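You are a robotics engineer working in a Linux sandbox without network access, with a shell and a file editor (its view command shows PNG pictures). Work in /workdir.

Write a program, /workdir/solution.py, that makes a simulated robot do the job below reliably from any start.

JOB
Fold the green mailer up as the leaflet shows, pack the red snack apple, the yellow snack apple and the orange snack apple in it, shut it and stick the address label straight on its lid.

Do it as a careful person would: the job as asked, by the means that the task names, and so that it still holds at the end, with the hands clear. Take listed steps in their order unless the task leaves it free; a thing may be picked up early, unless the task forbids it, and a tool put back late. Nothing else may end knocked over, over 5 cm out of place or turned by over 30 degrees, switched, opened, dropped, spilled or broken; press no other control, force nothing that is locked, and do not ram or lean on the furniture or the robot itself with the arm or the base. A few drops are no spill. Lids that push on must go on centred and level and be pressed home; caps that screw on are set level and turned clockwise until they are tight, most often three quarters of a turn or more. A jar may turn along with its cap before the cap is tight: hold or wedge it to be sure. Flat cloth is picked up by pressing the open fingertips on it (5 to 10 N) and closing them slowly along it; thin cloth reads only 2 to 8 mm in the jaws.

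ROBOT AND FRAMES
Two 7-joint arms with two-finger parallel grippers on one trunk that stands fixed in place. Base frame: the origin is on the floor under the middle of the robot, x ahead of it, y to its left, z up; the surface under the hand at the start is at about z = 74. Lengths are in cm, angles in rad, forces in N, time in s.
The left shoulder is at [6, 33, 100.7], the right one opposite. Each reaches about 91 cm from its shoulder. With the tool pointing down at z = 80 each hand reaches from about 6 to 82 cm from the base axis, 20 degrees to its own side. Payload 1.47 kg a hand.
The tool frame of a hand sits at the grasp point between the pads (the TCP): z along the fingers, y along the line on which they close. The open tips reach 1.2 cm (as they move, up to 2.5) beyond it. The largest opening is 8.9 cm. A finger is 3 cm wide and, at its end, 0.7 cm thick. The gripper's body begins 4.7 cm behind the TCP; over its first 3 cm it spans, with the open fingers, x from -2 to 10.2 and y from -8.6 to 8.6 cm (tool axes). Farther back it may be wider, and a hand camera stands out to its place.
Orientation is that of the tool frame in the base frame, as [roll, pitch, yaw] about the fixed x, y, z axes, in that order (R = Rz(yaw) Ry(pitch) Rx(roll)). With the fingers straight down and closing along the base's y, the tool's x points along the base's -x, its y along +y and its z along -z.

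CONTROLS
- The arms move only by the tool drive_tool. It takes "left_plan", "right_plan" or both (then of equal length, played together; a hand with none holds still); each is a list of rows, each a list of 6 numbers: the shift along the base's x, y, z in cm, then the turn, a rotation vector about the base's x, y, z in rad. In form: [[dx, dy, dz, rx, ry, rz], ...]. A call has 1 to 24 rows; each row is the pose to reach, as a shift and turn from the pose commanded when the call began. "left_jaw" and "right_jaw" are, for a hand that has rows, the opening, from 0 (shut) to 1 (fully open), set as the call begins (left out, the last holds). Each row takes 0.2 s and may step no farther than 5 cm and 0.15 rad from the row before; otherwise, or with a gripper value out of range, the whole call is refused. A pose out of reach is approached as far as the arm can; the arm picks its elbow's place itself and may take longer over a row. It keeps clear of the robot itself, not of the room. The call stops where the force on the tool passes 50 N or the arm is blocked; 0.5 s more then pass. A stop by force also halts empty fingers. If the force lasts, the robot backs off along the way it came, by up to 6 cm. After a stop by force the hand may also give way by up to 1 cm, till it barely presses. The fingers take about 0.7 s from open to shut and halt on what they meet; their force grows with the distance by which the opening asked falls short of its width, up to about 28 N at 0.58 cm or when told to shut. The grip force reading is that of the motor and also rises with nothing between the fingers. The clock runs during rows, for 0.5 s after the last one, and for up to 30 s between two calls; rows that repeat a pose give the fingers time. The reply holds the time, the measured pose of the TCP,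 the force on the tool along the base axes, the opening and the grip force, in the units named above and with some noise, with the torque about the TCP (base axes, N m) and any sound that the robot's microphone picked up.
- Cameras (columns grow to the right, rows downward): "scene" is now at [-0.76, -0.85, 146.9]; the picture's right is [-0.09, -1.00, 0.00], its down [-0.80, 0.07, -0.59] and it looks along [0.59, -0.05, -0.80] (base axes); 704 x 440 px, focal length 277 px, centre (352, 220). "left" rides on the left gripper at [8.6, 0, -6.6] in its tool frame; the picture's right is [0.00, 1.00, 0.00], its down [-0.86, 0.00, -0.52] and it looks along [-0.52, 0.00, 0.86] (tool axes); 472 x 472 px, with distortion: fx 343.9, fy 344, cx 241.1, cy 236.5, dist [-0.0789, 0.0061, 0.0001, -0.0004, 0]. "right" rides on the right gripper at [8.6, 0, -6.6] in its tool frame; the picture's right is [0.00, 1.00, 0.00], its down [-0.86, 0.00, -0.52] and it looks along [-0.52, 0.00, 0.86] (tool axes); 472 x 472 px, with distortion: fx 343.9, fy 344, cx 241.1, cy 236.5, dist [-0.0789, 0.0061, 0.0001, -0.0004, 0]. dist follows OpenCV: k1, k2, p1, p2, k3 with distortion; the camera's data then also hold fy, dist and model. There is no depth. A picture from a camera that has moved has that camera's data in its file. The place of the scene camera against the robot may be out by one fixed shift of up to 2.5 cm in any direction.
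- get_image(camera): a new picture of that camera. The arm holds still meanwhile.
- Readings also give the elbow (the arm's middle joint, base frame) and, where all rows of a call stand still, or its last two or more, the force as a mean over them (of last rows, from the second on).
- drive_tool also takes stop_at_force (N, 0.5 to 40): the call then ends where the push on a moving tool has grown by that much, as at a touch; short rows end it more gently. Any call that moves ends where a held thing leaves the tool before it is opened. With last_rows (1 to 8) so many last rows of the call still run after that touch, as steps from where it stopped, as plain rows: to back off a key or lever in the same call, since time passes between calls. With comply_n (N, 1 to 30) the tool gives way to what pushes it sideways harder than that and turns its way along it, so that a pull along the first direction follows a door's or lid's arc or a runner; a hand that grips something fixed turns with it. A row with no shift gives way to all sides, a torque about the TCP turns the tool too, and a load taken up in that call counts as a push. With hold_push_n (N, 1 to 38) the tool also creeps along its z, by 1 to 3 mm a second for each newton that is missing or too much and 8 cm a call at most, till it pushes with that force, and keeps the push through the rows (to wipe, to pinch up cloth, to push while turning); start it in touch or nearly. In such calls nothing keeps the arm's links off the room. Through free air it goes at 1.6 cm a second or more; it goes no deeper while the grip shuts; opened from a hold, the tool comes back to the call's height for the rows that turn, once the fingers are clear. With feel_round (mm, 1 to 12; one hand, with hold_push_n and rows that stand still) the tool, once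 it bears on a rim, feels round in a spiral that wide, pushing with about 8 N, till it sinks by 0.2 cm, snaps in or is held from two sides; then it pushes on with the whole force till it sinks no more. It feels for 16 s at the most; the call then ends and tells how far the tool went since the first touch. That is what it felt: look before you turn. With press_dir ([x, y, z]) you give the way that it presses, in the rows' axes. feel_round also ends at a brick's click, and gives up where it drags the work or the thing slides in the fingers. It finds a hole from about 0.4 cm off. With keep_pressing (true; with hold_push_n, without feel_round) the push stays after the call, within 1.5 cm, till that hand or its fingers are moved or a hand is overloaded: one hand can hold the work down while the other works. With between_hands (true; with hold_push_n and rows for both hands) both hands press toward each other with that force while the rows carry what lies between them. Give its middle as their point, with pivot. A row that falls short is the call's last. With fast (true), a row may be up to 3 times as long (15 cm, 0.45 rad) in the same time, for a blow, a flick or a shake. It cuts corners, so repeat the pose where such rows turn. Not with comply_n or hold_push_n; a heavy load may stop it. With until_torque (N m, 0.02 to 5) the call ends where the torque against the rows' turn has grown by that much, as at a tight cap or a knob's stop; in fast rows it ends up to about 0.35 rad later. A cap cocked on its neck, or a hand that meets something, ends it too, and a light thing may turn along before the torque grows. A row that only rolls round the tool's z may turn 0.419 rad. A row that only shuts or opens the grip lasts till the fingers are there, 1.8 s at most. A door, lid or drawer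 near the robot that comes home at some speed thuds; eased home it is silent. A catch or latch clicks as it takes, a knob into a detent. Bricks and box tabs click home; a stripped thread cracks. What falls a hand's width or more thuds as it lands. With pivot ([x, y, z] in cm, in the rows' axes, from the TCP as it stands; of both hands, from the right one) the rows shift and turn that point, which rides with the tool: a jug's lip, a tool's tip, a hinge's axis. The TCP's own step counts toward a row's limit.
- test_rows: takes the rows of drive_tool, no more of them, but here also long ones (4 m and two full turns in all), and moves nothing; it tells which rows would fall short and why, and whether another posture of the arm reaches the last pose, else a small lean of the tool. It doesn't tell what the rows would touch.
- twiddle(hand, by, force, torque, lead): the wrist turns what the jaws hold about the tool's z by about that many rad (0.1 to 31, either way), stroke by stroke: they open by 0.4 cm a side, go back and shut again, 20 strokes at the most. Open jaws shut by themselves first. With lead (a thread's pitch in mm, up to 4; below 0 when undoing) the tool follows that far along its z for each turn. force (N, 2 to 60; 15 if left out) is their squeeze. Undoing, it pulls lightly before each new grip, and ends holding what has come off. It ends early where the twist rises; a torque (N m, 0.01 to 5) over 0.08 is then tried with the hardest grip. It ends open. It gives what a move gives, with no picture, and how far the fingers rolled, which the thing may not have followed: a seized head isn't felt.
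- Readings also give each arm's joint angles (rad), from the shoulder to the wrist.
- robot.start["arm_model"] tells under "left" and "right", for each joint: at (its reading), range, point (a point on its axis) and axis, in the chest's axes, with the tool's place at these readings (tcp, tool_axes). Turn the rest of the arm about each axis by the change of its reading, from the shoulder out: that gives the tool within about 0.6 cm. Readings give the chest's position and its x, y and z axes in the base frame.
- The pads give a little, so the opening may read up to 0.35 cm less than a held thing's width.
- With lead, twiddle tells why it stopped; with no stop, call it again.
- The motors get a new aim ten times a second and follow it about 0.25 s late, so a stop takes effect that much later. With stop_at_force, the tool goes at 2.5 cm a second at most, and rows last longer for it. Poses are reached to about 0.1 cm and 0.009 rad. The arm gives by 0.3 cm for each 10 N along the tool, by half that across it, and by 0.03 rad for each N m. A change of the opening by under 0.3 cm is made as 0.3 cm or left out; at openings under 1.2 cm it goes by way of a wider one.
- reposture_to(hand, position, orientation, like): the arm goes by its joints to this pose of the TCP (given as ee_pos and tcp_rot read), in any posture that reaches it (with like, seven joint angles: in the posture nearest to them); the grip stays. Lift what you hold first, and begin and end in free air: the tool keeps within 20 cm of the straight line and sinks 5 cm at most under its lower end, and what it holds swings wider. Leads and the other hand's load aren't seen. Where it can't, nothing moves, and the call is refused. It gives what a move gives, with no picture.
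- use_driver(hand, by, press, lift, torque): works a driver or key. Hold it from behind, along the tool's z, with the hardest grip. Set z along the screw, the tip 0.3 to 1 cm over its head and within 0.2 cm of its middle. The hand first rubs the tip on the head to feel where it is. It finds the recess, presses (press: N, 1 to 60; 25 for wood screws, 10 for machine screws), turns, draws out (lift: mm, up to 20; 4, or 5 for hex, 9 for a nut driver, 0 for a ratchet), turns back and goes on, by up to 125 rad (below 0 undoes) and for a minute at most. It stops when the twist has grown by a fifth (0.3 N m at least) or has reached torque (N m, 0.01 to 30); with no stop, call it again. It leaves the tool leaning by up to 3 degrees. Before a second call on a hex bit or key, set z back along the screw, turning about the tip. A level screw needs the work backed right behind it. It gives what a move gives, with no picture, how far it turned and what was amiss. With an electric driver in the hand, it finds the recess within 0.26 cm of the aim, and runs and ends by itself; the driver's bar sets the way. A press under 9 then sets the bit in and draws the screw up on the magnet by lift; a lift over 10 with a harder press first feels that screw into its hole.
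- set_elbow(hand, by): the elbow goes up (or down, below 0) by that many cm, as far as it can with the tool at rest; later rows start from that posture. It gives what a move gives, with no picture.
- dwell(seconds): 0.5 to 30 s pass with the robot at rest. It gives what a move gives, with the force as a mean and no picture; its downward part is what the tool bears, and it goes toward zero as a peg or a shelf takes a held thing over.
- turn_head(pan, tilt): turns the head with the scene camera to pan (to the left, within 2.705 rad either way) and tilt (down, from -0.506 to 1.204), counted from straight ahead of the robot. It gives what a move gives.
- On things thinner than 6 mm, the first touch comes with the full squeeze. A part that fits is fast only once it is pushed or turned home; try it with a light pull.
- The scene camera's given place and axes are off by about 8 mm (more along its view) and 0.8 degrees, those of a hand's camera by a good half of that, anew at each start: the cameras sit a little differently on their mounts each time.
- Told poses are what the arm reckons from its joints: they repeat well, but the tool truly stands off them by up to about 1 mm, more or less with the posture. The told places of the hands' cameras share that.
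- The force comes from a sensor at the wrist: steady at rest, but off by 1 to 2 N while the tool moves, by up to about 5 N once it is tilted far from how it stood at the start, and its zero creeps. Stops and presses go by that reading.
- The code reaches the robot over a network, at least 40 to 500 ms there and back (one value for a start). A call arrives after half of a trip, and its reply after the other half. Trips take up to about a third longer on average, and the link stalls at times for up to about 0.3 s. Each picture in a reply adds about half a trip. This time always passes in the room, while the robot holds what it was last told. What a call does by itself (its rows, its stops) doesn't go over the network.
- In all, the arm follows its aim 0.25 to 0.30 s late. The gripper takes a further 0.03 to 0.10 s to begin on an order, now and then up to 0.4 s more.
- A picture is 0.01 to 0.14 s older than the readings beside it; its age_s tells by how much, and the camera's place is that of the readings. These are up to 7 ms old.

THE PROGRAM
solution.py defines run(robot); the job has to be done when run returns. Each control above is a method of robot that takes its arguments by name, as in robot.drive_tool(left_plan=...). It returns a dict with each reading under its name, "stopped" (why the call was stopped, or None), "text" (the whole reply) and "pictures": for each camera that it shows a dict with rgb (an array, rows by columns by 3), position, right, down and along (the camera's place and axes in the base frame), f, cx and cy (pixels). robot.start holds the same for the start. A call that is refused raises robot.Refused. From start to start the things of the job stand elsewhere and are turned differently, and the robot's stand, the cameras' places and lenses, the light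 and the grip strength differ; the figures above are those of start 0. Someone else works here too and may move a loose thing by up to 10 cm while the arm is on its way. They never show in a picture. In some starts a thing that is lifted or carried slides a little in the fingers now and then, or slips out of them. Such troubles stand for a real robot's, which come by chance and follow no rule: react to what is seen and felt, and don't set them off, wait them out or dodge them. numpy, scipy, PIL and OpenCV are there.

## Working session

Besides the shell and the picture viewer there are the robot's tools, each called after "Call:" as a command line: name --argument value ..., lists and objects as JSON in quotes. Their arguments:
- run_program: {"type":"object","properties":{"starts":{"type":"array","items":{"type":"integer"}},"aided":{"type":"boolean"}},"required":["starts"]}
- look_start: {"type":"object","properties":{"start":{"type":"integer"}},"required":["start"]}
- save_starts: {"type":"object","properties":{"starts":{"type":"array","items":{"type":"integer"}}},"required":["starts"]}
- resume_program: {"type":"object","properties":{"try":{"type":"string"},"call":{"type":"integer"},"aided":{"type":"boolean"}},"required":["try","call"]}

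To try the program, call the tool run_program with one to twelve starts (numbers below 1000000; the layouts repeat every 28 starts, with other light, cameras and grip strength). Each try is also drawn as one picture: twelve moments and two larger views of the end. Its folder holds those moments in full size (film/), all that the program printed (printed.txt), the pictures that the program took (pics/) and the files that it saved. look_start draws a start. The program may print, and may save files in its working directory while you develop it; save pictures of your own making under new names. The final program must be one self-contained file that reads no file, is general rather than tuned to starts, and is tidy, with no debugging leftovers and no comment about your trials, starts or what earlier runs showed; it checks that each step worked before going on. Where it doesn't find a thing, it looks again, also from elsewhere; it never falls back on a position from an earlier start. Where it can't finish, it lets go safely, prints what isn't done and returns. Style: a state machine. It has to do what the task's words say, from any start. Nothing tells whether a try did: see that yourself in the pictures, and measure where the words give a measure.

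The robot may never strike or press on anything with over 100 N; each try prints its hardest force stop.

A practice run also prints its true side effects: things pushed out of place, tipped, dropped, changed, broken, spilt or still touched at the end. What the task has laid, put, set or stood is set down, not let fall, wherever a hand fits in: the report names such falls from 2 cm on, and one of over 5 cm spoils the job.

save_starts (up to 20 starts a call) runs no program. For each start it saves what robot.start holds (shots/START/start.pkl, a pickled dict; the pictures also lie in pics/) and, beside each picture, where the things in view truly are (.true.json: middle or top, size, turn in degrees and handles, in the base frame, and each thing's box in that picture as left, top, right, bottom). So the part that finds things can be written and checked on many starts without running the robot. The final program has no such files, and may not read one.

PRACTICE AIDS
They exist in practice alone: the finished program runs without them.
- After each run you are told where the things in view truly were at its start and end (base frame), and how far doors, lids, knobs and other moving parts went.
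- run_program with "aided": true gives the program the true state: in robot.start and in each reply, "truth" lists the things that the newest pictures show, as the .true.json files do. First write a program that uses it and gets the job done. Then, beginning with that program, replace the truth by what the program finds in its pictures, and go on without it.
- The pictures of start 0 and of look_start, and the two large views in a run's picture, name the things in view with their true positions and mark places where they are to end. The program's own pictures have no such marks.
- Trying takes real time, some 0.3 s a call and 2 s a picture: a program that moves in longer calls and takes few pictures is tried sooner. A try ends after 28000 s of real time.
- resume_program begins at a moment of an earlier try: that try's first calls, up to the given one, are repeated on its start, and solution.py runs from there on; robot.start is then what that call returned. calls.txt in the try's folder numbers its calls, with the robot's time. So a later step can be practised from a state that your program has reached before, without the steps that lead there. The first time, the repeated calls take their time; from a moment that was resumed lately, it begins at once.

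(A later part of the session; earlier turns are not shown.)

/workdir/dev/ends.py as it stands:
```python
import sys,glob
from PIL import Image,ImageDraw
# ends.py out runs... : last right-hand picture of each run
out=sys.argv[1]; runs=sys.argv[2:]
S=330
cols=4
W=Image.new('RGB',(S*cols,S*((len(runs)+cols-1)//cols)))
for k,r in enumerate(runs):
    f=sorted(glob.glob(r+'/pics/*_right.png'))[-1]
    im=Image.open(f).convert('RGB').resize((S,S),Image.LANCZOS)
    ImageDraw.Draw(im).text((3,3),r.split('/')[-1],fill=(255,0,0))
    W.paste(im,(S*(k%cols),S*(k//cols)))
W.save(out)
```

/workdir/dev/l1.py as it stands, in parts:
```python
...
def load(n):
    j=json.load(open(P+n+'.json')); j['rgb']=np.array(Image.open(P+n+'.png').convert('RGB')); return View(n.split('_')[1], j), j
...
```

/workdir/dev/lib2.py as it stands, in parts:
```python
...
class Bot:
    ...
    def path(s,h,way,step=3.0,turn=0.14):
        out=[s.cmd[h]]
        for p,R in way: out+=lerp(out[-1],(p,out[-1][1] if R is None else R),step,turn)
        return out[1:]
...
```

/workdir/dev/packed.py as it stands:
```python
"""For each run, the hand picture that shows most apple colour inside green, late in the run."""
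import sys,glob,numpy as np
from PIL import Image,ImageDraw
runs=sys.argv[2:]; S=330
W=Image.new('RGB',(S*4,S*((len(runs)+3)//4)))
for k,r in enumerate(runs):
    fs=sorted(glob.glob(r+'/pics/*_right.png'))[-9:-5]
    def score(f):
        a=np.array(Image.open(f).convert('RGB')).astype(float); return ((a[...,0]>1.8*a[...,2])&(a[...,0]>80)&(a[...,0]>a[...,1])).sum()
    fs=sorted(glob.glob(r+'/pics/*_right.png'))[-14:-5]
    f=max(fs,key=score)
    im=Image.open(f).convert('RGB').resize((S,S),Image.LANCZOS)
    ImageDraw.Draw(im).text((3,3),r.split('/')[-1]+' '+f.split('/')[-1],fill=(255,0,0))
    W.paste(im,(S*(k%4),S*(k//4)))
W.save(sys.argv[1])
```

View /workdir/dev/m.png

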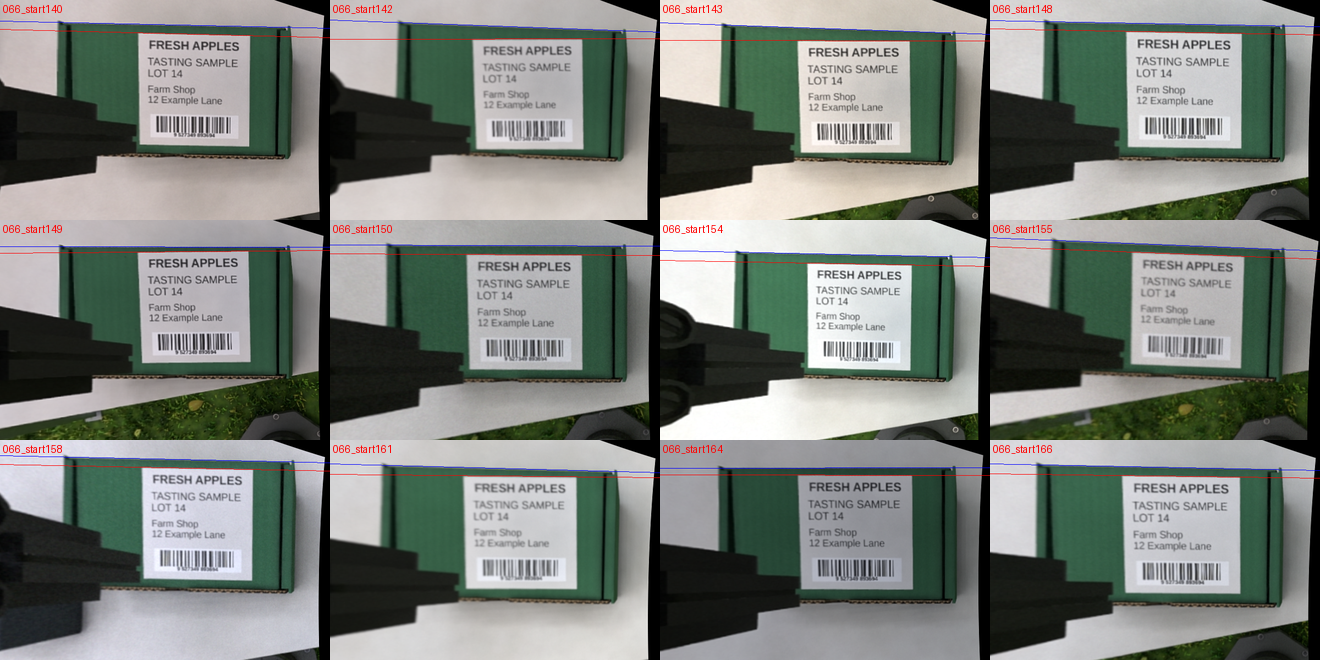

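```bash
cd /workdir; for s in 148 166 155; do echo == $s; cat runs/066_start$s/printed.txt; done; cat src/a_core.py
```

```text
== 148
right flap: stopped in row 5 (right hand): the arm was blocked (forearm on something outside); the commanded pose is now the measured one
The mailer is folded, packed, shut and labelled.
== 166
left ears: stopped in row 10 (left hand): the force on the tool passed its limit at 50 N (the readings are from after the stop); the commanded pose is now the measured one
right flap: the side flap is not curled
The mailer is folded, packed, shut and labelled.
== 155
slide: the blank did not follow the fingers
The mailer is folded, packed, shut and labelled.
"""Folds the mailer, packs the three apples, shuts the lid and sticks the label on it."""
import collections
import contextlib
import functools
import heapq
import itertools
import math
import re

import cv2
import numpy as np
from scipy.optimize import least_squares
from scipy.spatial import cKDTree
from scipy.spatial.transform import Rotation

X, Y, UP = np.eye(3)
OPEN = 8.89
TABLE = 74.0


class Trouble(Exception):
    """A step did not go as planned. It may name an earlier step to go back to."""

    def __init__(self, what, back_to=None):
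        super().__init__(what)
        self.back_to = back_to


# ---------------------------------------------------------------- geometry

def vec(*values):
    return np.array(values, float)


def sin(degrees):
    return math.sin(math.radians(degrees))


def cos(degrees):
    return math.cos(math.radians(degrees))


def signed(degrees):
    return (degrees + 180) % 360 - 180


def norm(v):
    return float(np.linalg.norm(v))


def unit(v):
    return np.asarray(v, float) / norm(v)


def leading(checks):
    return sum(1 for _ in itertools.takewhile(bool, checks))


def spin(rotvec):
    return Rotation.from_rotvec(rotvec).as_matrix()


def rot(axis, degrees):
    return spin(unit(axis) * math.radians(degrees))


def turn_between(first, second):
    return Rotation.from_matrix(second @ first.T).as_rotvec()


def axes(fingers, camera):
    """Tool axes from the direction of the fingers and the side that the camera is on."""
    z = unit(fingers)
    x = unit(np.asarray(camera, float) - z * (z @ camera))
    return np.column_stack([x, np.cross(z, x), z])


def tip_reach(gap):
    """How far the fingertips stand out beyond the TCP at an opening."""
    return math.sqrt(5.5 ** 2 - (gap / 2 - 0.9) ** 2) - 2.99


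class Pose:
    """Place and axes of a tool in the base frame."""

    def __init__(self, p, R):
        self.p, self.R = np.asarray(p, float), R

    def __add__(self, shift):
        return Pose(self.p + shift, self.R)

    def back(self, distance):
        return self + -distance * self.R[:, 2]

    def near(self, other, distance, radians):
        return norm(self.p - other.p) < distance and norm(turn_between(self.R, other.R)) < radians

    def turned(self, centre, R):
        return Pose(centre + R @ (self.p - centre), R @ self.R)

    def carried(self, start, end):
        """This pose, taken along as another one goes from start to end."""
        return self.turned(start.p, end.R @ start.R.T) + (end.p - start.p)

    def steps_to(self, goal, step, turn):
        rotvec = turn_between(self.R, goal.R)
        n = max(1, math.ceil(max(norm(goal.p - self.p) / step, norm(rotvec) / turn) - 1e-6))
        return [Pose(self.p + (goal.p - self.p) * i / n, spin(rotvec * i / n) @ self.R)
                for i in range(1, n + 1)]


ORIGIN = Pose(np.zeros(3), np.eye(3))


class Frame:
    """A level frame; mirrored (side -1), it lets one set of moves serve both sides."""

    def __init__(self, x, y, yaw, side=1, z=TABLE):
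        self.x, self.y, self.yaw = x, y, yaw
        self.origin = vec(x, y, z)
        self.R = rot(UP, yaw) * vec(side, 1, 1)

    def side(self, side):
        return Frame(self.x, self.y, self.yaw, side)

    def near(self, other, distance, degrees):
        return norm(self.origin - other.origin) < distance and abs(signed(self.yaw - other.yaw)) < degrees

    def point(self, *local):
        return self.origin + self.R @ vec(*local)

    def along(self, *local):
        return self.R @ vec(*local)

    def local(self, point):
        return (np.asarray(point) - self.origin) @ self.R

    def tip(self, point, fingers, camera, gap=0.0, pad=None):
        """The pose with the fingertips, or the tip on the side named by pad, at a point."""
        R = axes(self.along(*fingers), self.along(*camera))
        p = self.point(*point) - R[:, 2] * tip_reach(gap)
        if pad is not None:
            p -= R[:, 1] * np.sign(R[:, 1] @ self.along(*pad)) * gap / 2
        return Pose(p, R)

    def touch(self, point, normal, fingers, camera):
        """The pose with the leading corner of the shut fingertips at a point of a face."""
        R = axes(fingers, camera)
        lead = R[:, :2] @ (vec(1.45, 0.7) * np.clip(8 * normal @ R[:, :2], -1, 1))
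        return self.tip(vec(*point) + lead, fingers, camera)


# ---------------------------------------------------------------- the arms

@functools.lru_cache
def hand_shape(gap):
    """Points on the fingers, the camera and the wrist, in the tool frame."""
    reach, half = tip_reach(gap), gap / 2
    finger = [(half + 0.7, reach), (half + 1, reach - 2.5), (half + 2.2, reach - 4.3), (half + 3.7, reach - 5.8),
              (max(half + 4.1, 5.5), -7), (max(half + 2.5, 5.5), -9)]
    points = [(x, side * y, z) for x in (-1.6, 1.6) for side in (-1, 1) for y, z in finger]
    points += itertools.product((6.5, 10.2), (-2.3, 2.3), (-4.7, -7.4, -10))
    points += [(4.6 * cos(a), 4.6 * sin(a), z) for a in range(0, 360, 45) for z in range(-30, -9, 4)]
    return np.array(points)


def hand_points(pose, gap):
    return hand_shape(round(gap, 1)) @ pose.R.T + pose.p


class Kinematics:
    """Forward and inverse kinematics of one arm."""

    def __init__(self, model, chest):
        self.at = np.array(model['at'])
        self.limits = np.array(model['range'])
        self.points = np.array(model['point']) + chest
        self.axes = np.array([unit(a) for a in model['axis']])
        self.tool = Pose(np.array(model['tcp']) + chest, np.array(model['tool_axes']).T)

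    def chain(self, q):
        R, shift, points, joint_axes = np.eye(3), np.zeros(3), [], []
        for point, axis, turn in zip(self.points, self.axes, spin(self.axes * (q - self.at)[:, None])):
            points.append(R @ point + shift)
            joint_axes.append(R @ axis)
            shift = shift + R @ (point - turn @ point)
            R = R @ turn
        return Pose(R @ self.tool.p + shift, R @ self.tool.R), np.array(points), np.array(joint_axes)

    def refine(self, goal, q, rounds):
        """Damped steps toward the goal that also bring the elbow upright."""
        for left in range(rounds, -1, -1):
            now, points, joint_axes = self.chain(q)
            error = np.r_[(goal.p - now.p) / 30, turn_between(now.R, goal.R)]
            if left == 0:
                return q, norm(error)
            J = np.r_[np.cross(joint_axes, now.p - points).T / 30, joint_axes.T]
            inverse = J.T @ np.linalg.inv(J @ J.T + 1e-3 * np.eye(6))
            upright = -0.4 * q[2] * np.eye(7)[2] * (left > 3)
            dq = inverse @ error + upright - inverse @ (J @ upright)
            q = q + dq / max(1, np.abs(dq).max() / 0.4)
            q[:6] = np.clip(q[:6], self.limits[:6, 0] + 0.03, self.limits[:6, 1] - 0.03)

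    def posture(self, goal):
        """Joint angles at the goal with the elbow up and the wrist bent down, or None."""
        reach = goal.p - self.points[0]
        heading = math.atan2(reach[1], reach[0]) * self.axes[0][2]
        for roll in (0.0, 1.2, -1.2, 2.4, -2.4):
            q = vec(heading, 0.2, 0, 1.5, roll, 1.1, 0)
            twist = self.chain(q)[0].R.T @ goal.R
            q[6] = -math.atan2(twist[1, 0] - twist[0, 1], twist[0, 0] + twist[1, 1]) * np.sign(
                -self.axes[6] @ self.tool.R[:, 2])
            q, error = self.refine(goal, q, 22)
            if error < 5e-3 and q[5] > 0:
                q[6] = (q[6] + math.pi) % (2 * math.pi) - math.pi
                return q
        return None

    def passes(self, way, spare=0.13):
        """How many of these poses the arm gets through, with that much room left in its joints."""
        q = self.posture(way[0])
        if q is None:
            return 0
        for count, (start, end) in enumerate(zip(way[:1] + way, way)):
            for pose in start.steps_to(end, 6, 0.25):
                q, error = self.refine(pose, q, 4)
                if error > 0.01 or q[3] < 0.72 or min(3.08 - q[3], q[5] - 0.02, *(3.05 - np.abs(q[[4, 6]]))) < spare:
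                    return count
        return len(way)

    def follows(self, way, spare=0.13):
        return self.passes(way, spare) == len(way)


class Arm:
    """One arm: its readings, and the rows that take it somewhere."""

    def __init__(self, bot, name, model, chest):
        self.bot, self.name = bot, name
        self.side = 1 if name == 'right' else -1
        self.kinematics = Kinematics(model, chest)
        self.shoulder = self.kinematics.points[0]
        self.aim, self.jaw = self.pose, OPEN

    def reading(self, key):
        return np.array(self.bot.reply[f'{self.name}_{key}'], float)

    @property
    def pose(self):
        return Pose(self.reading('ee_pos'), Rotation.from_euler('xyz', self.reading('tcp_rot')).as_matrix())

    @property
    def joints(self):
        return self.reading('joint angles')

    @property
    def force(self):
        return self.reading('wrist_force')

    @property
    def gap(self):
        return float(self.reading('finger_gap'))

    @property
    def tip(self):
        return self.pose.back(-tip_reach(self.gap)).p

    @property
    def twisted(self):
        """Whether the shoulder or the wrist has turned over, so that the arm no longer moves as rehearsed."""
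        return abs(self.joints[2]) > 1.7 or self.joints[5] < -0.3

    @property
    def links(self):
        """Points along the arm, from its shoulder to its fingers."""
        joints = np.r_[self.kinematics.chain(self.joints)[1], [self.pose.back(5).p]]
        return np.concatenate([np.linspace(start, end, 8) for start, end in zip(joints, joints[1:])])

    def line(self, *way, step=3.0, turn=0.14):
        """Rows straight through the given poses."""
        rows = [self.aim]
        for pose in way:
            rows += rows[-1].steps_to(pose, step, turn)
        return rows[1:]

    def route(self, goal, *via):
        """Rows through free air: the TCP passes the via points while the joints turn evenly."""
        first, last = self.joints, self.kinematics.posture(goal)
        if last is None:
            raise Trouble(f'the {self.name} arm cannot reach {goal.p.round()}')
        last[6] = np.clip(last[6], -3.0, 3.0)
        points = np.array([self.aim.p, *via, goal.p])
        run = np.r_[0, np.cumsum(np.linalg.norm(np.diff(points, axis=0), axis=1))]
        shares = np.linspace(0, 1, 61)
        turns = [self.kinematics.chain(first + s * (last - first))[0].R for s in shares]
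        off_first, off_last = turn_between(turns[0], self.aim.R), turn_between(turns[-1], goal.R)
        dense = [Pose([np.interp(s * run[-1], run, points[:, i]) for i in range(3)],
                      spin((1 - s) * off_first + s * off_last) @ R) for s, R in zip(shares, turns)]
        cost = np.r_[0, np.cumsum([max(norm(b.p - a.p) / 4.8, norm(turn_between(a.R, b.R)) / 0.146) + 1e-9
                                   for a, b in zip(dense, dense[1:])])]
        rows = []
        for place in np.interp(np.linspace(0, cost[-1], math.ceil(cost[-1]) + 1)[1:], cost, np.arange(61)):
            i = min(int(place), 59)
            a, b, share = dense[i], dense[i + 1], place - i
            rows.append(Pose(a.p + share * (b.p - a.p), spin(share * turn_between(a.R, b.R)) @ a.R))
        return rows

    def free_route(self, goal, *via, gap=None):
        """The route to a goal, or a detour where that would brush against something."""
        def room(poses):
            return self.bot.clearance(self, np.concatenate(
                [hand_points(pose, max(self.gap, gap or 0)) for pose in poses]))

        start, end = self.aim.p, goal.p
        outward = -self.side * Y
        shifts = [size * unit(way) for size in (6, 12, 18) for way in (UP, outward, -X, UP + outward, outward - X, X)]
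        detours = [via] + [detour for shift in shifts
                           for detour in ([(start + end) / 2 + shift], [start + shift, end + shift])]
        enough, routes = min(2.5, room([self.aim, goal]) - 0.3), []
        for detour in detours:
            rows = self.route(goal, *detour)
            strain = leading(not self.kinematics.follows(rows[1:-1] or rows, spare) for spare in (0.13, 0.02))
            routes.append((min(room(rows), enough) - 20 * strain, rows))
            if routes[-1][0] >= enough:
                break
        return max(routes, key=lambda route: route[0])[1]

    def move(self, *way, gap=None, step=3.0, turn=0.14, **options):
        return self.bot.play({self: self.line(*way, step=step, turn=turn)}, {self: gap}, **options)

    def travel(self, goal, *via, gap=None):
        self.bot.travel({self: self.free_route(goal, *via, gap=gap)}, gap)

    def swing_to(self, goal):
        """Goes to a pose by the joints, and so brings the elbow upright and the wrist down."""
        self.bot.reply = self.bot.ask('reposture_to', hand=self.name, position=goal.p.tolist(),
                                      orientation=Rotation.from_matrix(goal.R).as_euler('xyz').tolist(),
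                                      like=self.kinematics.posture(goal).tolist())
        for arm in self.bot.arms:
            arm.aim = arm.pose

    def raise_elbow(self, by=8):
        """Brings an elbow that has wandered to the side upright again."""
        _, lift, roll = self.joints[:3]
        if abs(math.sin(lift) * math.sin(roll)) > 0.2:
            self.bot.reply = self.bot.ask('set_elbow', hand=self.name, by=by)
            self.aim = self.pose

    def grip(self, gap):
        return self.bot.play({self: [self.aim]}, {self: gap})

    def press(self, pose, force):
        """Sets the fingertips down at a pose and bears on them with that force."""
        self.move(pose + 0.5 * UP)
        idle = self.force[2]
        self.move(pose + -0.2 * UP, step=0.25)
        self.bear(idle + force)

    def bear(self, force):
        """Goes down or up a little till the upward force on the tool reads about so much."""
        for _ in range(5):
            miss = force - self.force[2]
            if abs(miss) < 2.5:
                return
            self.move(self.aim + -UP * np.clip(miss / 32, -0.3, 0.3))


class Bot:
    """Both arms, played together."""

    def __init__(self, robot, clearance):
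        self.robot, self.reply, self.clearance, self.clicks = robot, robot.start, clearance, 0
        chest = np.array(robot.start['chest position'])
        self.left, self.right = self.arms = [
            Arm(self, name, robot.start['arm_model'][name], chest) for name in ('left', 'right')]

    def other(self, arm):
        return self.left if arm is self.right else self.right

    def ask(self, control, **arguments):
        """Uses a control, and listens for the clicks of the mailer's tabs."""
        reply = getattr(self.robot, control)(**arguments)
        self.clicks += reply['text'].partition('heard:')[2].split('\n')[0].count('click')
        return reply

    def play(self, plans, gaps=None, **options):
        """Runs the rows, and tells whether a touch that was asked for ended them. Any other stop is trouble,
        unless card has only sprung out of open jaws, or an arm that touches nothing has lagged at its goal."""
        count = max(map(len, plans.values()))
        plans = {arm: (plan + plan[-1:] * count)[:count] for arm, plan in plans.items()}
        call = dict(options)
        for arm, plan in plans.items():
            call[f'{arm.name}_plan'] = [np.r_[pose.p - arm.aim.p, turn_between(arm.aim.R, pose.R)].tolist()
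                                        for pose in plan[:24]]
            if gaps and gaps.get(arm) is not None:
                arm.jaw = gaps[arm]
                call[f'{arm.name}_jaw'] = min(1.0, arm.jaw / OPEN)
        self.reply = self.ask('drive_tool', **call)
        stopped, done = self.reply['stopped'] or '', min(count, 24)
        short = [arm.name for arm, plan in plans.items() if not arm.pose.near(plan[done - 1], 2.0, 0.1)]
        for arm in self.arms if stopped else plans:
            arm.aim = arm.pose if stopped or short else plans[arm][done - 1]
        named = [arm for arm in self.arms if f'{arm.name} hand' in stopped] or plans
        sprung = 'left the tool' in stopped and all(arm.jaw > 1 for arm in named)
        lagged = 'blocked' in stopped and not short and all(norm(arm.force) < 8 for arm in named)
        if sprung and (row := re.search(r'row (\d+)', stopped)):
            done = min(int(row[1]), done)
            return self.play({arm: arm.line(plan[done - 1]) + plan[done:] for arm, plan in plans.items()},
                             gaps, **options)
        if stopped and 'stop_at_force' in options and not re.search('limit|blocked|left the tool', stopped):
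            return True
        if short or stopped and not (sprung or lagged):
            raise Trouble(stopped or f'the {short[0]} arm fell short')
        return done < count and self.play(
            {arm: arm.line(plan[done], step=4.9, turn=0.149) + plan[done + 1:] for arm, plan in plans.items()},
            **options)

    def travel(self, plans, gap=None):
        """Runs rows through free air, and there makes up for what stops have shifted the arms' aims."""
        self.play(plans, dict.fromkeys(plans, gap))
        if any(norm(arm.pose.p - arm.aim.p) > 0.15 for arm in plans):
            self.reply = self.ask('dwell', seconds=0.5)
            for arm in plans:
                arm.aim = arm.pose
```

```bash
cd /workdir; cat src/c_moves.py | sed -n 1,420p
```

```text
# ---------------------------------------------------------------- the moves
# They are written for the right hand in the mailer's frame, and mirrored for the left.

FRONT_HINGE, BACK_HINGE, LID_HINGE = vec(0, -5.9, 0.15), vec(0, 5.9, 0.15), vec(0, 5.9, 7.03)
WALL, LID = 6.88, 11.49


def ray(degrees, end=1):
    """The direction of the back wall, or of the front wall (end -1), raised by that angle."""
    return vec(0, end * cos(degrees), sin(degrees))


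def lid_axes(opening):
    """The directions along the lid from its hinge and out of its top."""
    return ray(opening, -1), ray(opening + 90, -1)


def lookout(hand, box):
    """Beside the box and above it, with the camera on it."""
    hand.travel(box.side(hand.side).tip((18, -3, 17), -UP, X), gap=0)


def look_inside(hand, box):
    hand.travel(box.side(hand.side).tip((3, -4.5, 17), -UP, X), gap=0)


# The flat blank slides between two shut fingers set into opposite notches of its outline.

NOTCHES = {'wing': (vec(12.9, 13.2), vec(2.4, 0.6)),
           'tuck': (vec(10.3, 25.05), vec(1.3, 1.0)),
           'flap': (vec(17.1, -6.75), vec(1.3, -1.3))}
CAGES = [(('wing', 1), ('wing', -1)), (('tuck', 1), ('flap', -1)), (('tuck', -1), ('flap', 1))]
Finger = collections.namedtuple('Finger', 'arm notch side camera')


def in_notch(finger, blank, out=0.0, height=0.0):
    """A finger's pose at its notch. An arm at full stretch leans it."""
    F, (seat, way_out) = blank.side(finger.side), NOTCHES[finger.notch]
    away = (F.point(*seat, 0) - finger.arm.shoulder)[:2]
    lean = np.clip((norm(away) - 68) / 0.42, 0, 14) * (finger.notch == 'wing') * (unit(away) @ F.R[:2, 1] > 0.7)
    return F.tip((*(seat + out * way_out), height + 0.05 + 0.7 * sin(lean)), (0, sin(lean), -cos(lean)),
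                 finger.camera * X)


def together(bot, fingers, way, step=3.0, **options):
    """Moves both fingers through a list of (blank, out, height)."""
    return bot.play({finger.arm: finger.arm.line(*[in_notch(finger, *place) for place in way], step=step)
                     for finger in fingers}, **options)


def poise_at_notches(bot, fingers, blank):
    bot.travel({finger.arm: finger.arm.free_route(in_notch(finger, blank, 0.8, 9), gap=0) for finger in fingers}, 0)


def steer_blank(bot, fingers, way):
    together(bot, fingers, [(way[0], 0.8, 2)])
    if together(bot, fingers, [(way[0], 0.8, 0.15)], step=0.4, stop_at_force=8):
        raise Trouble('a finger met something beside the blank')
    together(bot, fingers, [(way[0], 0.7, -0.4), (way[0], 0, -0.4)], step=0.4)
    together(bot, fingers, [(frame, 0, -0.4) for frame in way[1:]], step=5)
    together(bot, fingers, [(way[-1], 0.2, -0.1), (way[-1], 0.8, 0.1)], step=0.7)
    together(bot, fingers, [(way[-1], 0.8, 9)])


# The back wall: tipping the blank over the table's edge lifts its far end for a finger to get under.

def under_tuck(F, angle, gap, x=6.0, radius=22.0):
    tilt, lean = np.interp(angle, (6, 30, 80, 120), (25, 0, 0, -30)), np.interp(angle, (20, 85), (-15, 25))
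    along, normal = ray(min(angle, 100)), ray(min(angle, 100) + 90)
    fingers = (-X * cos(lean) - along * sin(lean)) * cos(tilt) - normal * sin(tilt)
    point = BACK_HINGE + x * X + (radius + (x - 6) * sin(lean)) * ray(angle) - 0.15 * normal
    return F.tip(point, fingers, along, gap, -normal)


def poise_at_tuck(hand, helper, blank):
    F = blank.side(hand.side)
    hand.travel(under_tuck(F, 6, OPEN, 14) + 12 * UP, gap=OPEN)
    helper.travel(F.tip((-7, -13.3, 8), -UP, -Y), gap=0)


def get_under_tuck(hand, helper, blank, overhang):
    F = blank.side(hand.side)
    hand.move(under_tuck(F, 6, OPEN, 14))
    helper.move(F.tip((-7, -13.3, 0.6), -UP, -Y))
    helper.move(F.tip((-7, -13.3, 0.3 - (overhang - 0.8) * sin(15.5)), -UP, -Y), step=0.3)
    hand.move(under_tuck(F, 6, OPEN))
    helper.move(F.tip((-7, -13.3, 1.5), -UP, -Y), step=0.5)
    helper.move(F.tip((-7, -13.3, 4), -UP, -Y))


def sweep_back_wall(hand, helper, blank):
    F = blank.side(hand.side)
    pin = F.touch((-8, -3, 0.3), UP, (0, 0.6, -0.79), -Y)
    helper.travel(pin + 3 * UP)
    helper.press(pin, 17)
    hand.move(*[under_tuck(F, angle, OPEN) for angle in range(10, 41, 5)])
    hand.move(*[under_tuck(F, angle, 5) for angle in range(45, 130, 4)], gap=5)
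    hand.move(*[under_tuck(F, angle, 5) for angle in range(124, 60, -7)], under_tuck(F, 58, 5, 13, 25),
              under_tuck(F, 62, 5, 20, 25))
    helper.move(pin + 3 * UP, pin + F.along(-4, 0, 10))


# The front wall overhangs the table's edge. It is folded nearly flat, as it springs back by half.

def pin_base(helper, blank, y):
    F = blank.side(helper.side)
    pin = F.touch((0, y, 0.3), UP, (-0.8, 0, -1), X)
    if helper.aim and norm(helper.aim.p - pin.p) < 5:
        helper.move(helper.aim + 1.5 * UP)
    else:
        helper.travel(pin + 9 * UP, F.point(16, 2, 20), gap=0)
    helper.press(pin, 19)


def on_front_wall(angle):
    return FRONT_HINGE + 3.2 * X + 5.4 * ray(angle, -1) + 0.15 * ray(angle - 90, -1)


def raise_front_wall(hand, blank):
    F, fingers = blank.side(hand.side), vec(0, sin(18), -cos(18))

    def ramp(*point):
        return F.tip(vec(*point) - 1.5 * axes(fingers, Y)[:, 0], fingers, Y)

    hand.travel(ramp(3.2, -13.5, 9), gap=0)
    hand.raise_elbow()
    hand.move(ramp(3.2, -13.5, -3), ramp(3.2, -12.55, -3))
    hand.move(ramp(3.2, -11.4, 0.6), ramp(3.2, -10, 3), *[ramp(*on_front_wall(angle)) for angle in range(55, 110, 6)],
              step=0.7)
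    hand.move(*[ramp(*on_front_wall(angle)) for angle in (95, 75, 55)], ramp(3.2, -12.5, 6.5), step=1.5)


def over_front_wall(F, angle):
    return F.touch(on_front_wall(angle) - 0.7 * Y, UP, (-0.55, 0, -1), X)


def poise_at_front_wall(hand, blank):
    hand.travel(over_front_wall(blank.side(hand.side), 50) + blank.along(0, -3.5, 4), gap=0)


def fold_front_wall(hand, helper, blank, force):
    F = blank.side(hand.side)
    over, idle = functools.partial(over_front_wall, F), hand.force[2]
    hand.move(over(50) + F.along(0, -3, 0), *[over(angle) for angle in (*range(50, 171, 5), 173)], step=1)
    hand.bear(idle + force)
    hand.move(*[over(angle) for angle in range(166, 59, -10)], over(55) + F.along(0, -1, 6), step=1.5)
    helper.move(helper.aim + 3 * UP, helper.aim + F.along(-6, -2, 12), helper.aim + F.along(-16, -5, 16))


# From now on one hand holds the mailer by a corner of its lid while the other works.

def lid_grip(hand, box, back, lid):
    along = ray(back + lid)
    return box.side(hand.side).tip(BACK_HINGE + WALL * ray(back) + 7 * X + 9.9 * along,
                                   -X * sin(72) - along * cos(72), along)


def way_to_lid(hand, box, back, lid):
    grip = lid_grip(hand, box, back, lid)
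    return [grip.back(11) + 2 * UP, grip.back(7), grip]


def poise_at_lid(hand, box, back, lid):
    hand.travel(way_to_lid(hand, box, back, lid)[0], gap=7)


def grip_lid(hand, box, back, lid):
    hand.move(*way_to_lid(hand, box, back, lid)[1:])
    hand.grip(0)


def tow(hand, box, distance):
    """Drags the mailer toward its front with a finger on the base, just behind the front wall."""
    pin = box.side(hand.side).tip((0, -2.8, 0.45), (0, -0.1, -1), -Y)
    hand.travel(pin + 10 * UP, gap=0)
    hand.press(pin, 4)
    hand.move(hand.aim + box.along(0, -distance, 0), step=0.7)
    hand.move(hand.aim + box.along(0, 0.3, 0.6), hand.aim + box.along(0, 1.5, 2), hand.aim + box.along(0, 1.5, 11))


def leave_lid(hand):
    hand.grip(4)
    hand.move(hand.aim.back(9), hand.aim.back(13) + 3 * UP)


def stand_back_wall(holder, box, back, lid):
    """Brings the back wall upright, presses the base down and keeps the lid out of the side flap's way."""
    idle = holder.force[2]
    holder.move(*[lid_grip(holder, box, back + share * (89 - back), lid + share * (8 - lid))
                  for share in np.linspace(0, 1, 7)[1:]], step=1.5)
    holder.bear(idle + 10)
    hinge = box.point(*(BACK_HINGE + WALL * ray(89)))
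    holder.move(holder.aim.turned(hinge, rot(box.along(1, 0, 0), -6)), turn=0.04)


def low(F, *point):
    """The shut fingers reaching in from the side."""
    return F.tip(point, (-sin(53), 0.12, -cos(53)), -Y)


def on_flap(F, hinge, along, outward, fingers, off):
    """The side of the shut fingertips against the outer face of a panel."""
    R = axes(fingers, -Y)
    half = 1.5 * abs(R[:, 0] @ outward) + 0.7 * abs(R[:, 1] @ outward)
    return F.tip(hinge + along + (0.15 + half + off) * outward, fingers, -Y)


def on_ear(F, end, wall, ear, off=0.0):
    normal = ray(wall + 90, end)
    rise = np.interp(ear, (0, 45), (3.2, 3.8)) if end > 0 else 2.0
    skew = 0.0 if end > 0 else np.interp(ear, (40, 130), (0, -0.15))
    return on_flap(F, vec(10, 5.9 * end, 0.15) + rise * ray(wall, end), 3.8 * (X * cos(ear) + normal * sin(ear)),
                   X * sin(ear) - normal * cos(ear), vec(-sin(53), skew, -cos(53)), off)


def flatten(hand, pose_at, squeeze):
    """Folds an ear or a wing flat against its panel, so that it springs back to a right angle."""
    hand.move(*[pose_at(angle) for angle in (*range(0, 166, 15), 177)], step=1.4)
    hand.move(pose_at(180, -squeeze), step=0.4, stop_at_force=5)
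    hand.move(*[pose_at(angle) for angle in (165, 140, 115, 90, 70)])


def fold_ears(hand, box, back):
    F = box.side(hand.side)
    hand.travel(low(F, 17, -13, 12), gap=0)
    hand.move(low(F, 13, -12.8, 2.2), low(F, 13.2, -9, 2.2))
    flatten(hand, functools.partial(on_ear, F, -1, 90), 0.6)
    hand.move(low(F, 18, -1, 6), low(F, 18.5, 11.5, 4.5), low(F, 13.6, 11.2, 1.4))
    flatten(hand, functools.partial(on_ear, F, 1, back), 0.3)
    hand.move(low(F, 19, 2, 8), low(F, 20, -2, 14))


def nudge_front_wall(hand, box, angle):
    F = box.side(hand.side)
    hand.travel(low(F, 14, -11, 12), gap=0)
    hand.move(low(F, 7, -10.5, 5.5))
    hand.move(low(F, 7, -7.55 - 5.35 * sin(90 - angle), 5.5), step=0.6)
    hand.move(low(F, 7, -10.5, 5.5), low(F, 15, -11, 14))


def raise_side(hand, holder, box, station, back, lid):
    """Gets under the side flap while the holder lifts the box, and curls it over the ears."""
    F, grip = box.side(hand.side), lid_grip(holder, station, back, lid)
    hand.travel(low(F, 26.5, 0, 11), gap=0)
    holder.move(grip + 4.3 * UP, step=1.5)
    hand.move(low(F, 26.5, 0, 1), low(F, 23.6, 0, 1))
    if holder.move(grip, step=0.5, stop_at_force=9):
        holder.grip(1.5)
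        holder.move(grip)
        holder.grip(0)
    stand_back_wall(holder, station, back, lid)
    arc = [(10.75 + radius * cos(angle), 0.15 + radius * sin(angle)) for radius, angle in (
        (12.9, 15), (12.8, 27), (12.4, 38), (12, 50), (12, 62), (12, 74), (12, 83), (12, 88.5))]
    hand.move(*[low(F, x, -1, z) for x, z in arc + [(10, 12.2), (8.3, 11.6), (6.5, 9.9), (5.7, 8.3)]], step=1.4)
    hand.move(low(F, 5.7, -1, 6.3), step=1, stop_at_force=15)
    hand.move(low(F, 6.5, -1.5, 11), low(F, 11, -1.5, 15), low(F, 18, -1.5, 17))


def latch_side(hand, box, sprung_back):
    """Rolls the side flap down inside the box with one finger and squeezes the double wall home.
    A flap that has sprung back lies like a roof over the ears; then the outer finger leads and sets it upright."""
    F = box.side(hand.side)

    def straddle(x, z, gap, tilt=0):
        return F.tip((x, tilt / 12 - 1, z), (-sin(tilt), 0, -cos(tilt)), (-sin(1.6 * tilt), -cos(1.6 * tilt), 0),
                     gap, -X)

    if sprung_back:
        hand.travel(straddle(11, 16, 7.5, 18), gap=7.5)
        hand.move(straddle(10.2, 10.5, 7.5, 18))
        strokes = [(7.5, [straddle(x, z, 7.5, 18) for x, z in ((9.85, 7.4), (8, 7.3), (6, 6.7))]),
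                   (5.8, [straddle(5.8, 6.4, 5.8, 9), straddle(5.5, 5.3, 5.8)])]
    else:
        hand.travel(straddle(18, 17, 6.5), gap=6.5)
        hand.move(straddle(16, 10.5, 6.5), straddle(12, 9.8, 6.5))
        strokes = [(6.5, [straddle(x, z, 6.5) for x, z in ((9.2, 9.4), (7.2, 8.2), (6.1, 6.4), (6, 5.3))])]
    strokes += [(gap, [straddle(10.7 - gap, z, gap)]) for gap, z in ((5.5, 4.4), (4.7, 3.4), (4.0, 2.2), (3.8, 0.9))]
    for gap, poses in strokes:
        if hand.move(*poses, gap=gap, step=0.7, stop_at_force=20):
            hand.move(hand.aim + 10 * UP, gap=6.5)
            raise Trouble('the side flap does not roll in')
    for gap in (3.0, 2.3, 1.6):
        hand.move(straddle(10.6 - gap, 0.95, gap), gap=gap)
    hand.move(straddle(10, 1.0, 0), gap=0)
    hand.move(straddle(10, 0.65, 0), step=0.2)
    hand.grip(4)
    hand.move(hand.aim + 10 * UP, hand.aim + F.along(8, -3, 16))


def seat_side(hand, box):
    """Presses on top of the double wall, so that its tabs go into their slots."""
    F = box.side(hand.side)
    hand.travel(F.tip((9.4, -1, 11), -UP, -Y), gap=0)
    hand.move(F.tip((9.4, -1, 8), -UP, -Y))
    hand.move(F.tip((9.4, -1, 6.4), -UP, -Y), step=0.2, stop_at_force=14)
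    hand.move(F.tip((9.4, -1, 10), -UP, -Y), F.tip((16, -2, 16), -UP, -Y))


# The apples.

SLOTS = [(-4.4, 2.0, 0.0), (3.8, 2.0, 0.0), (-0.3, -1.9, 0.6)]


def around_apple(centre, R, off=0.0):
    return Pose(centre + R[:, 2] * (0.9 - tip_reach(2 * APPLE)) + off * R[:, 0], R)


def apple_grips(arm, apple, tool, off=0.0, leans=(0, 10, 20, 30)):
    """Poses round an apple on the table, with the tool's tilt kept as far as may be."""
    centre = vec(*apple, TABLE + APPLE)
    away = centre - arm.shoulder
    twist = math.degrees(math.atan2(-away[1], -away[0]) - math.atan2(tool[1, 0], tool[0, 0]))
    for lean, heading in itertools.product(leans, (*range(60, 301, 30), 30, 330)):
        yield around_apple(centre, rot(np.cross(away, UP), lean) @ rot(UP, twist - arm.side * heading) @ tool, off)


def take_apple(hand, grip):
    hand.move(grip.back(6))
    if hand.move(grip, step=0.5, stop_at_force=7):
        raise Trouble('a finger came down on the apple')
    hand.grip(0)
    hand.move(grip + 1.5 * UP, grip + 11 * UP)


def set_apple_down(hand, put, start, play):
    """Lowers the apple till it stands, and opens the jaws by that much play."""
    hand.move(put.back(start))
    hand.move(put.back(1), put + -0.3 * UP, step=0.4, stop_at_force=4)
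    if hand.pose.p[2] > put.p[2] + 2:
        hand.move(put.back(9))
        raise Trouble('something is under the apple')
    hand.grip(min(OPEN, hand.gap + play))
    hand.move(put.back(7.5))


def slot_pose(box, slot):
    x, y, off = slot
    R = axes(box.along(0.05 * x, 0.17 if y > 0 else 0.06, -1), box.along(0, -1, 0))
    return around_apple(box.point(x, y, APPLE + 0.3), R, off)


def over_slot(box, slot):
    return Pose(box.point(slot[0], -5, 14), slot_pose(box, slot).R)


# The lid: its wings, its tuck flap and its own hinge are creased first.

def on_wing(F, angle, off=0.0):
    fingers = vec(-sin(60), np.interp(angle, (40, 130), (0, 0.15)), -cos(60))
    along = np.interp(angle, (0, 90, 180), (4.8, 4.0, 4.8)) * vec(cos(angle), -sin(angle), 0)
    return on_flap(F, LID_HINGE + vec(9.2, 0, 5.8), along, vec(sin(angle), cos(angle), 0), fingers, off)


def fold_wing(hand, box):
    F = box.side(hand.side)
    hand.travel(on_wing(F, 0, 2) + F.along(6, 0, 3), gap=0)
    hand.move(on_wing(F, 0, 2), on_wing(F, 0, 0.5))
    flatten(hand, functools.partial(on_wing, F), 0.3)
    hand.move(on_wing(F, 70) + F.along(5, 0, 2))


def wing_grip(F, opening, x=6.2, gap=0.6, behind=0.0):
    along, normal = lid_axes(opening)
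    return F.tip(LID_HINGE + x * X + 8 * along + (0.15 + behind) * normal, -X * sin(80) - along * cos(80), -along,
                 gap, normal)


def grip_wing(hand, box):
    """Pinches the folded wing flat against the upright lid."""
    F = box.side(hand.side)
    hand.travel(wing_grip(F, 90, 15, 5.4, 0.8) + 2 * UP, gap=5.4)
    hand.move(wing_grip(F, 90, 11, 5.4, 0.8), wing_grip(F, 90, 6.2, 5.4, 0.8), step=1.3)
    for gap in (4.2, 3.0, 1.8):
        hand.move(wing_grip(F, 90, 6.2, gap, 0.3), gap=gap)
    hand.move(wing_grip(F, 90), gap=0)


def fold_tuck(hand, box):
    F = box.side(hand.side)

    def on_tuck(angle, off=0.0):
        along, normal = lid_axes(90 - angle)
        point = LID_HINGE + vec(3.5, 0, LID) + np.interp(angle, (0, 60), (5.0, 4.6)) * along + (0.15 + off) * normal
        return F.touch(point, normal, (-sin(45), -0.1, -cos(45)), Y)

    hand.travel(on_tuck(0, 2) + F.along(3, 0, 5), F.point(17, 3, 27))
    hand.move(on_tuck(0, 2), on_tuck(0, 0.5))
    hand.move(*[on_tuck(angle) for angle in (*range(0, 91, 15), 103, 115)], step=1.4)
    hand.move(*[on_tuck(angle) for angle in (90, 65, 40)], on_tuck(40) + F.along(12, 0, 4))


def crease_lid(hand, box):
    F = box.side(hand.side)
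    hand.move(*[wing_grip(F, opening) for opening in (*range(80, 29, -10), 40, 50, 60)], step=1.2)
    for gap in (1.8, 3.0, 4.0):
        hand.move(wing_grip(F, 60, 6.2, gap, 0.4), gap=gap)
    hand.move(wing_grip(F, 60, 14, 4.0, 0.4), wing_grip(F, 60, 18, 4.0, 0.4) + 5 * UP, step=2)


def square_wing(hand, box):
    """The pinched wing stays bent inward. The other hand reaches under the lid and eases it out again."""
    def at(x):
        return box.side(-hand.side).tip((x, -2.4, 11.2), (0, sin(46), -cos(46)), -Y)

    hand.travel(at(5).back(10), gap=0)
    hand.move(at(5.5))
    hand.move(at(7.4), step=0.5)
    hand.move(at(5.5), at(5).back(10), at(-6).back(10))


def backstop(helper, box, lean=0.35):
    """The helper's way to the box's back. With less lean it reaches farther."""
    F = box.side(helper.side)
    touch = F.touch((1, 6.15, 5.4), Y, (-0.8, -lean, -0.5), Y)
    return [touch + F.along(*off) for off in ((5, 2.5, 9), (0, 2, 0), (0, 0, 0))]


def shut_lid(hand, helper, box, backing):
```

```bash
cd /workdir; grep -v -E "s (drive_tool|get_image|dwell)$" runs/066_start148/calls.txt; echo; grep -v -E "s (drive_tool|get_image|dwell)$" runs/066_start166/calls.txt; python3 - <<'EOF'
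import glob,json,os
for s in (148,):
    for f in sorted(glob.glob(f'runs/066_start{s}/pics/*.json')):
        n=int(os.path.basename(f)[:3])
        if 250<n<380 and 'scene' not in f:
            print(os.path.basename(f), json.load(open(f))['position'])
EOF
```

```text
1 3.8 s reposture_to
2 7.2 s reposture_to
332 606.0 s set_elbow
333 608.8 s reposture_to

1 3.6 s reposture_to
2 8.0 s reposture_to
311 665.4 s set_elbow
312 668.5 s reposture_to
267_left.json [45.02, 26.75, 100.08]
277_left.json [44.9, 26.79, 100.18]
290_left.json [45.32, 26.63, 100.23]
295_left.json [53.92, 23.38, 107.48]
301_right.json [44.95, -26.61, 99.95]
316_right.json [45.08, -26.52, 99.96]
321_right.json [44.94, -26.66, 99.96]
327_right.json [44.93, -26.67, 99.97]
348_right.json [45.14, -26.29, 99.94]
357_right.json [45.01, -26.3, 99.97]
367_right.json [44.98, -26.55, 100.03]
374_right.json [44.84, -26.33, 100.04]
378_right.json [43.56, -11.24, 100.02]
```

View /workdir/runs/066_start148/film.png

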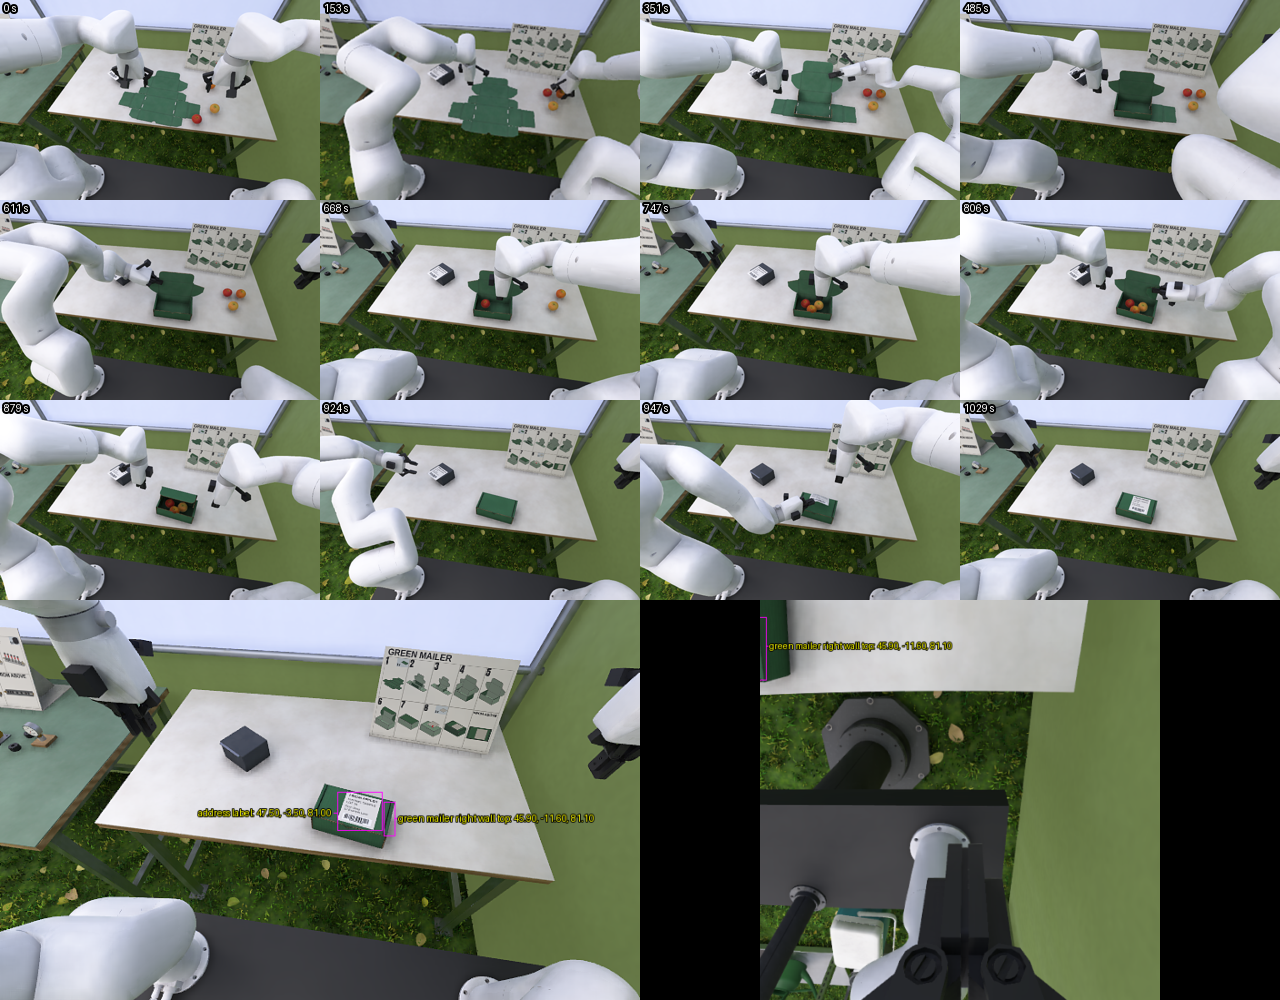

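```bash
cd /workdir; sed -n 296,350p runs/066_start148/calls.txt | paste - - - ; ls runs/066_start148/pics | grep png | awk -F_ '$1>295 && $1<350' | tr '\n' ' '; echo; sed -n 200,330p runs/066_start166/calls.txt | paste - - - - -; ls runs/066_start166/pics | grep png | awk -F_ '$1>150 && $1<350' | tr '\n' ' '
```

```text
296 535.3 s drive_tool	297 536.2 s drive_tool	298 537.5 s drive_tool
299 537.6 s get_image	300 537.9 s get_image	301 543.6 s drive_tool
302 546.1 s drive_tool	303 547.8 s drive_tool	304 551.8 s drive_tool
305 553.2 s drive_tool	306 554.8 s drive_tool	307 555.7 s drive_tool
308 556.9 s drive_tool	309 558.1 s drive_tool	310 559.1 s drive_tool
311 560.5 s drive_tool	312 562.0 s drive_tool	313 563.4 s drive_tool
314 564.4 s drive_tool	315 566.6 s drive_tool	316 569.1 s drive_tool
317 574.7 s drive_tool	318 577.2 s drive_tool	319 577.4 s get_image
320 577.6 s get_image	321 583.6 s drive_tool	322 586.3 s drive_tool
323 587.1 s drive_tool	324 589.4 s drive_tool	325 591.1 s drive_tool
326 596.7 s drive_tool	327 599.2 s drive_tool	328 599.4 s get_image
329 599.6 s get_image	330 603.0 s drive_tool	331 604.7 s drive_tool
332 606.0 s set_elbow	333 608.8 s reposture_to	334 610.9 s drive_tool
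335 611.0 s get_image	336 612.0 s drive_tool	337 615.1 s drive_tool
338 615.2 s get_image	339 615.5 s get_image	340 617.4 s drive_tool
341 618.6 s drive_tool	342 620.3 s drive_tool	343 624.1 s drive_tool
344 625.0 s drive_tool	345 625.1 s get_image	346 625.4 s get_image
347 627.4 s drive_tool	348 628.6 s dwell	349 628.7 s get_image
350 629.0 s get_image		
300_scene.png 301_right.png 315_scene.png 316_right.png 317_scene.png 320_scene.png 321_right.png 326_scene.png 327_right.png 347_scene.png 348_right.png 
200 431.3 s get_image	201 431.9 s get_image	202 435.8 s drive_tool	203 437.5 s drive_tool	204 440.3 s drive_tool
205 443.0 s drive_tool	206 447.4 s drive_tool	207 447.7 s get_image	208 448.4 s get_image	209 452.3 s drive_tool
210 453.8 s drive_tool	211 455.9 s drive_tool	212 458.7 s drive_tool	213 462.0 s drive_tool	214 463.2 s drive_tool
215 464.3 s drive_tool	216 465.8 s drive_tool	217 471.2 s drive_tool	218 472.9 s drive_tool	219 475.5 s drive_tool
220 479.1 s drive_tool	221 479.5 s get_image	222 480.1 s get_image	223 481.1 s get_image	224 482.4 s drive_tool
225 483.6 s drive_tool	226 484.0 s get_image	227 484.6 s get_image	228 487.2 s drive_tool	229 488.3 s drive_tool
230 489.4 s drive_tool	231 491.0 s drive_tool	232 491.3 s get_image	233 492.0 s get_image	234 498.0 s drive_tool
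235 500.7 s drive_tool	236 502.6 s drive_tool	237 506.9 s drive_tool	238 508.4 s drive_tool	239 509.8 s drive_tool
240 511.1 s drive_tool	241 512.6 s drive_tool	242 514.2 s drive_tool	243 515.9 s drive_tool	244 517.6 s drive_tool
245 518.8 s drive_tool	246 520.1 s drive_tool	247 522.3 s drive_tool	248 525.1 s drive_tool	249 530.9 s drive_tool
250 533.6 s drive_tool	251 533.9 s get_image	252 534.5 s get_image	253 541.1 s drive_tool	254 543.8 s drive_tool
255 544.9 s drive_tool	256 547.8 s drive_tool	257 549.7 s drive_tool	258 555.5 s drive_tool	259 558.2 s drive_tool
260 558.6 s get_image	261 559.2 s get_image	262 565.7 s drive_tool	263 568.5 s drive_tool	264 569.7 s drive_tool
265 572.5 s drive_tool	266 574.2 s drive_tool	267 580.0 s drive_tool	268 582.7 s drive_tool	269 583.1 s get_image
270 583.7 s get_image	271 584.5 s get_image	272 586.7 s drive_tool	273 588.2 s drive_tool	274 590.1 s drive_tool
275 594.1 s drive_tool	276 599.9 s drive_tool	277 601.0 s drive_tool	278 601.4 s get_image	279 602.0 s get_image
280 604.2 s drive_tool	281 606.0 s drive_tool	282 607.1 s drive_tool	283 610.2 s drive_tool	284 610.7 s get_image
285 611.3 s get_image	286 615.4 s drive_tool	287 616.9 s drive_tool	288 618.8 s drive_tool	289 620.3 s drive_tool
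290 621.6 s drive_tool	291 623.0 s drive_tool	292 624.3 s drive_tool	293 626.5 s drive_tool	294 627.6 s drive_tool
295 628.8 s drive_tool	296 630.3 s drive_tool	297 635.6 s drive_tool	298 637.3 s drive_tool	299 639.9 s drive_tool
300 643.4 s drive_tool	301 643.8 s get_image	302 644.4 s get_image	303 646.6 s drive_tool	304 648.7 s drive_tool
305 650.6 s drive_tool	306 652.1 s drive_tool	307 654.1 s drive_tool	308 658.2 s drive_tool	309 661.8 s drive_tool
310 663.7 s drive_tool	311 665.4 s set_elbow	312 668.5 s reposture_to	313 670.8 s drive_tool	314 671.2 s get_image
315 674.6 s drive_tool	316 675.0 s get_image	317 675.6 s get_image	318 679.0 s drive_tool	319 679.4 s get_image
320 683.5 s drive_tool	321 683.8 s get_image	322 684.4 s get_image	323 686.7 s drive_tool	324 688.4 s drive_tool
325 689.5 s drive_tool	326 692.9 s drive_tool	327 693.2 s get_image	328 693.8 s get_image	329 697.7 s drive_tool
330 699.2 s drive_tool				
162_scene.png 163_right.png 164_scene.png 170_scene.png 171_right.png 176_scene.png 177_left.png 192_scene.png 194_scene.png 195_left.png 198_scene.png 200_scene.png 201_right.png 206_scene.png 207_left.png 220_scene.png 221_left.png 222_scene.png 225_scene.png 226_left.png 232_scene.png 233_left.png 247_scene.png 248_left.png 249_scene.png 252_scene.png 253_left.png 258_scene.png 259_left.png 278_scene.png 279_left.png 287_scene.png 288_left.png 296_scene.png 297_left.png 298_scene.png 305_scene.png 306_left.png 311_scene.png 312_right.png 329_scene.png 330_right.png 342_scene.png 344_scene.png 345_right.png 347_scene.png 349_scene.png 
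```

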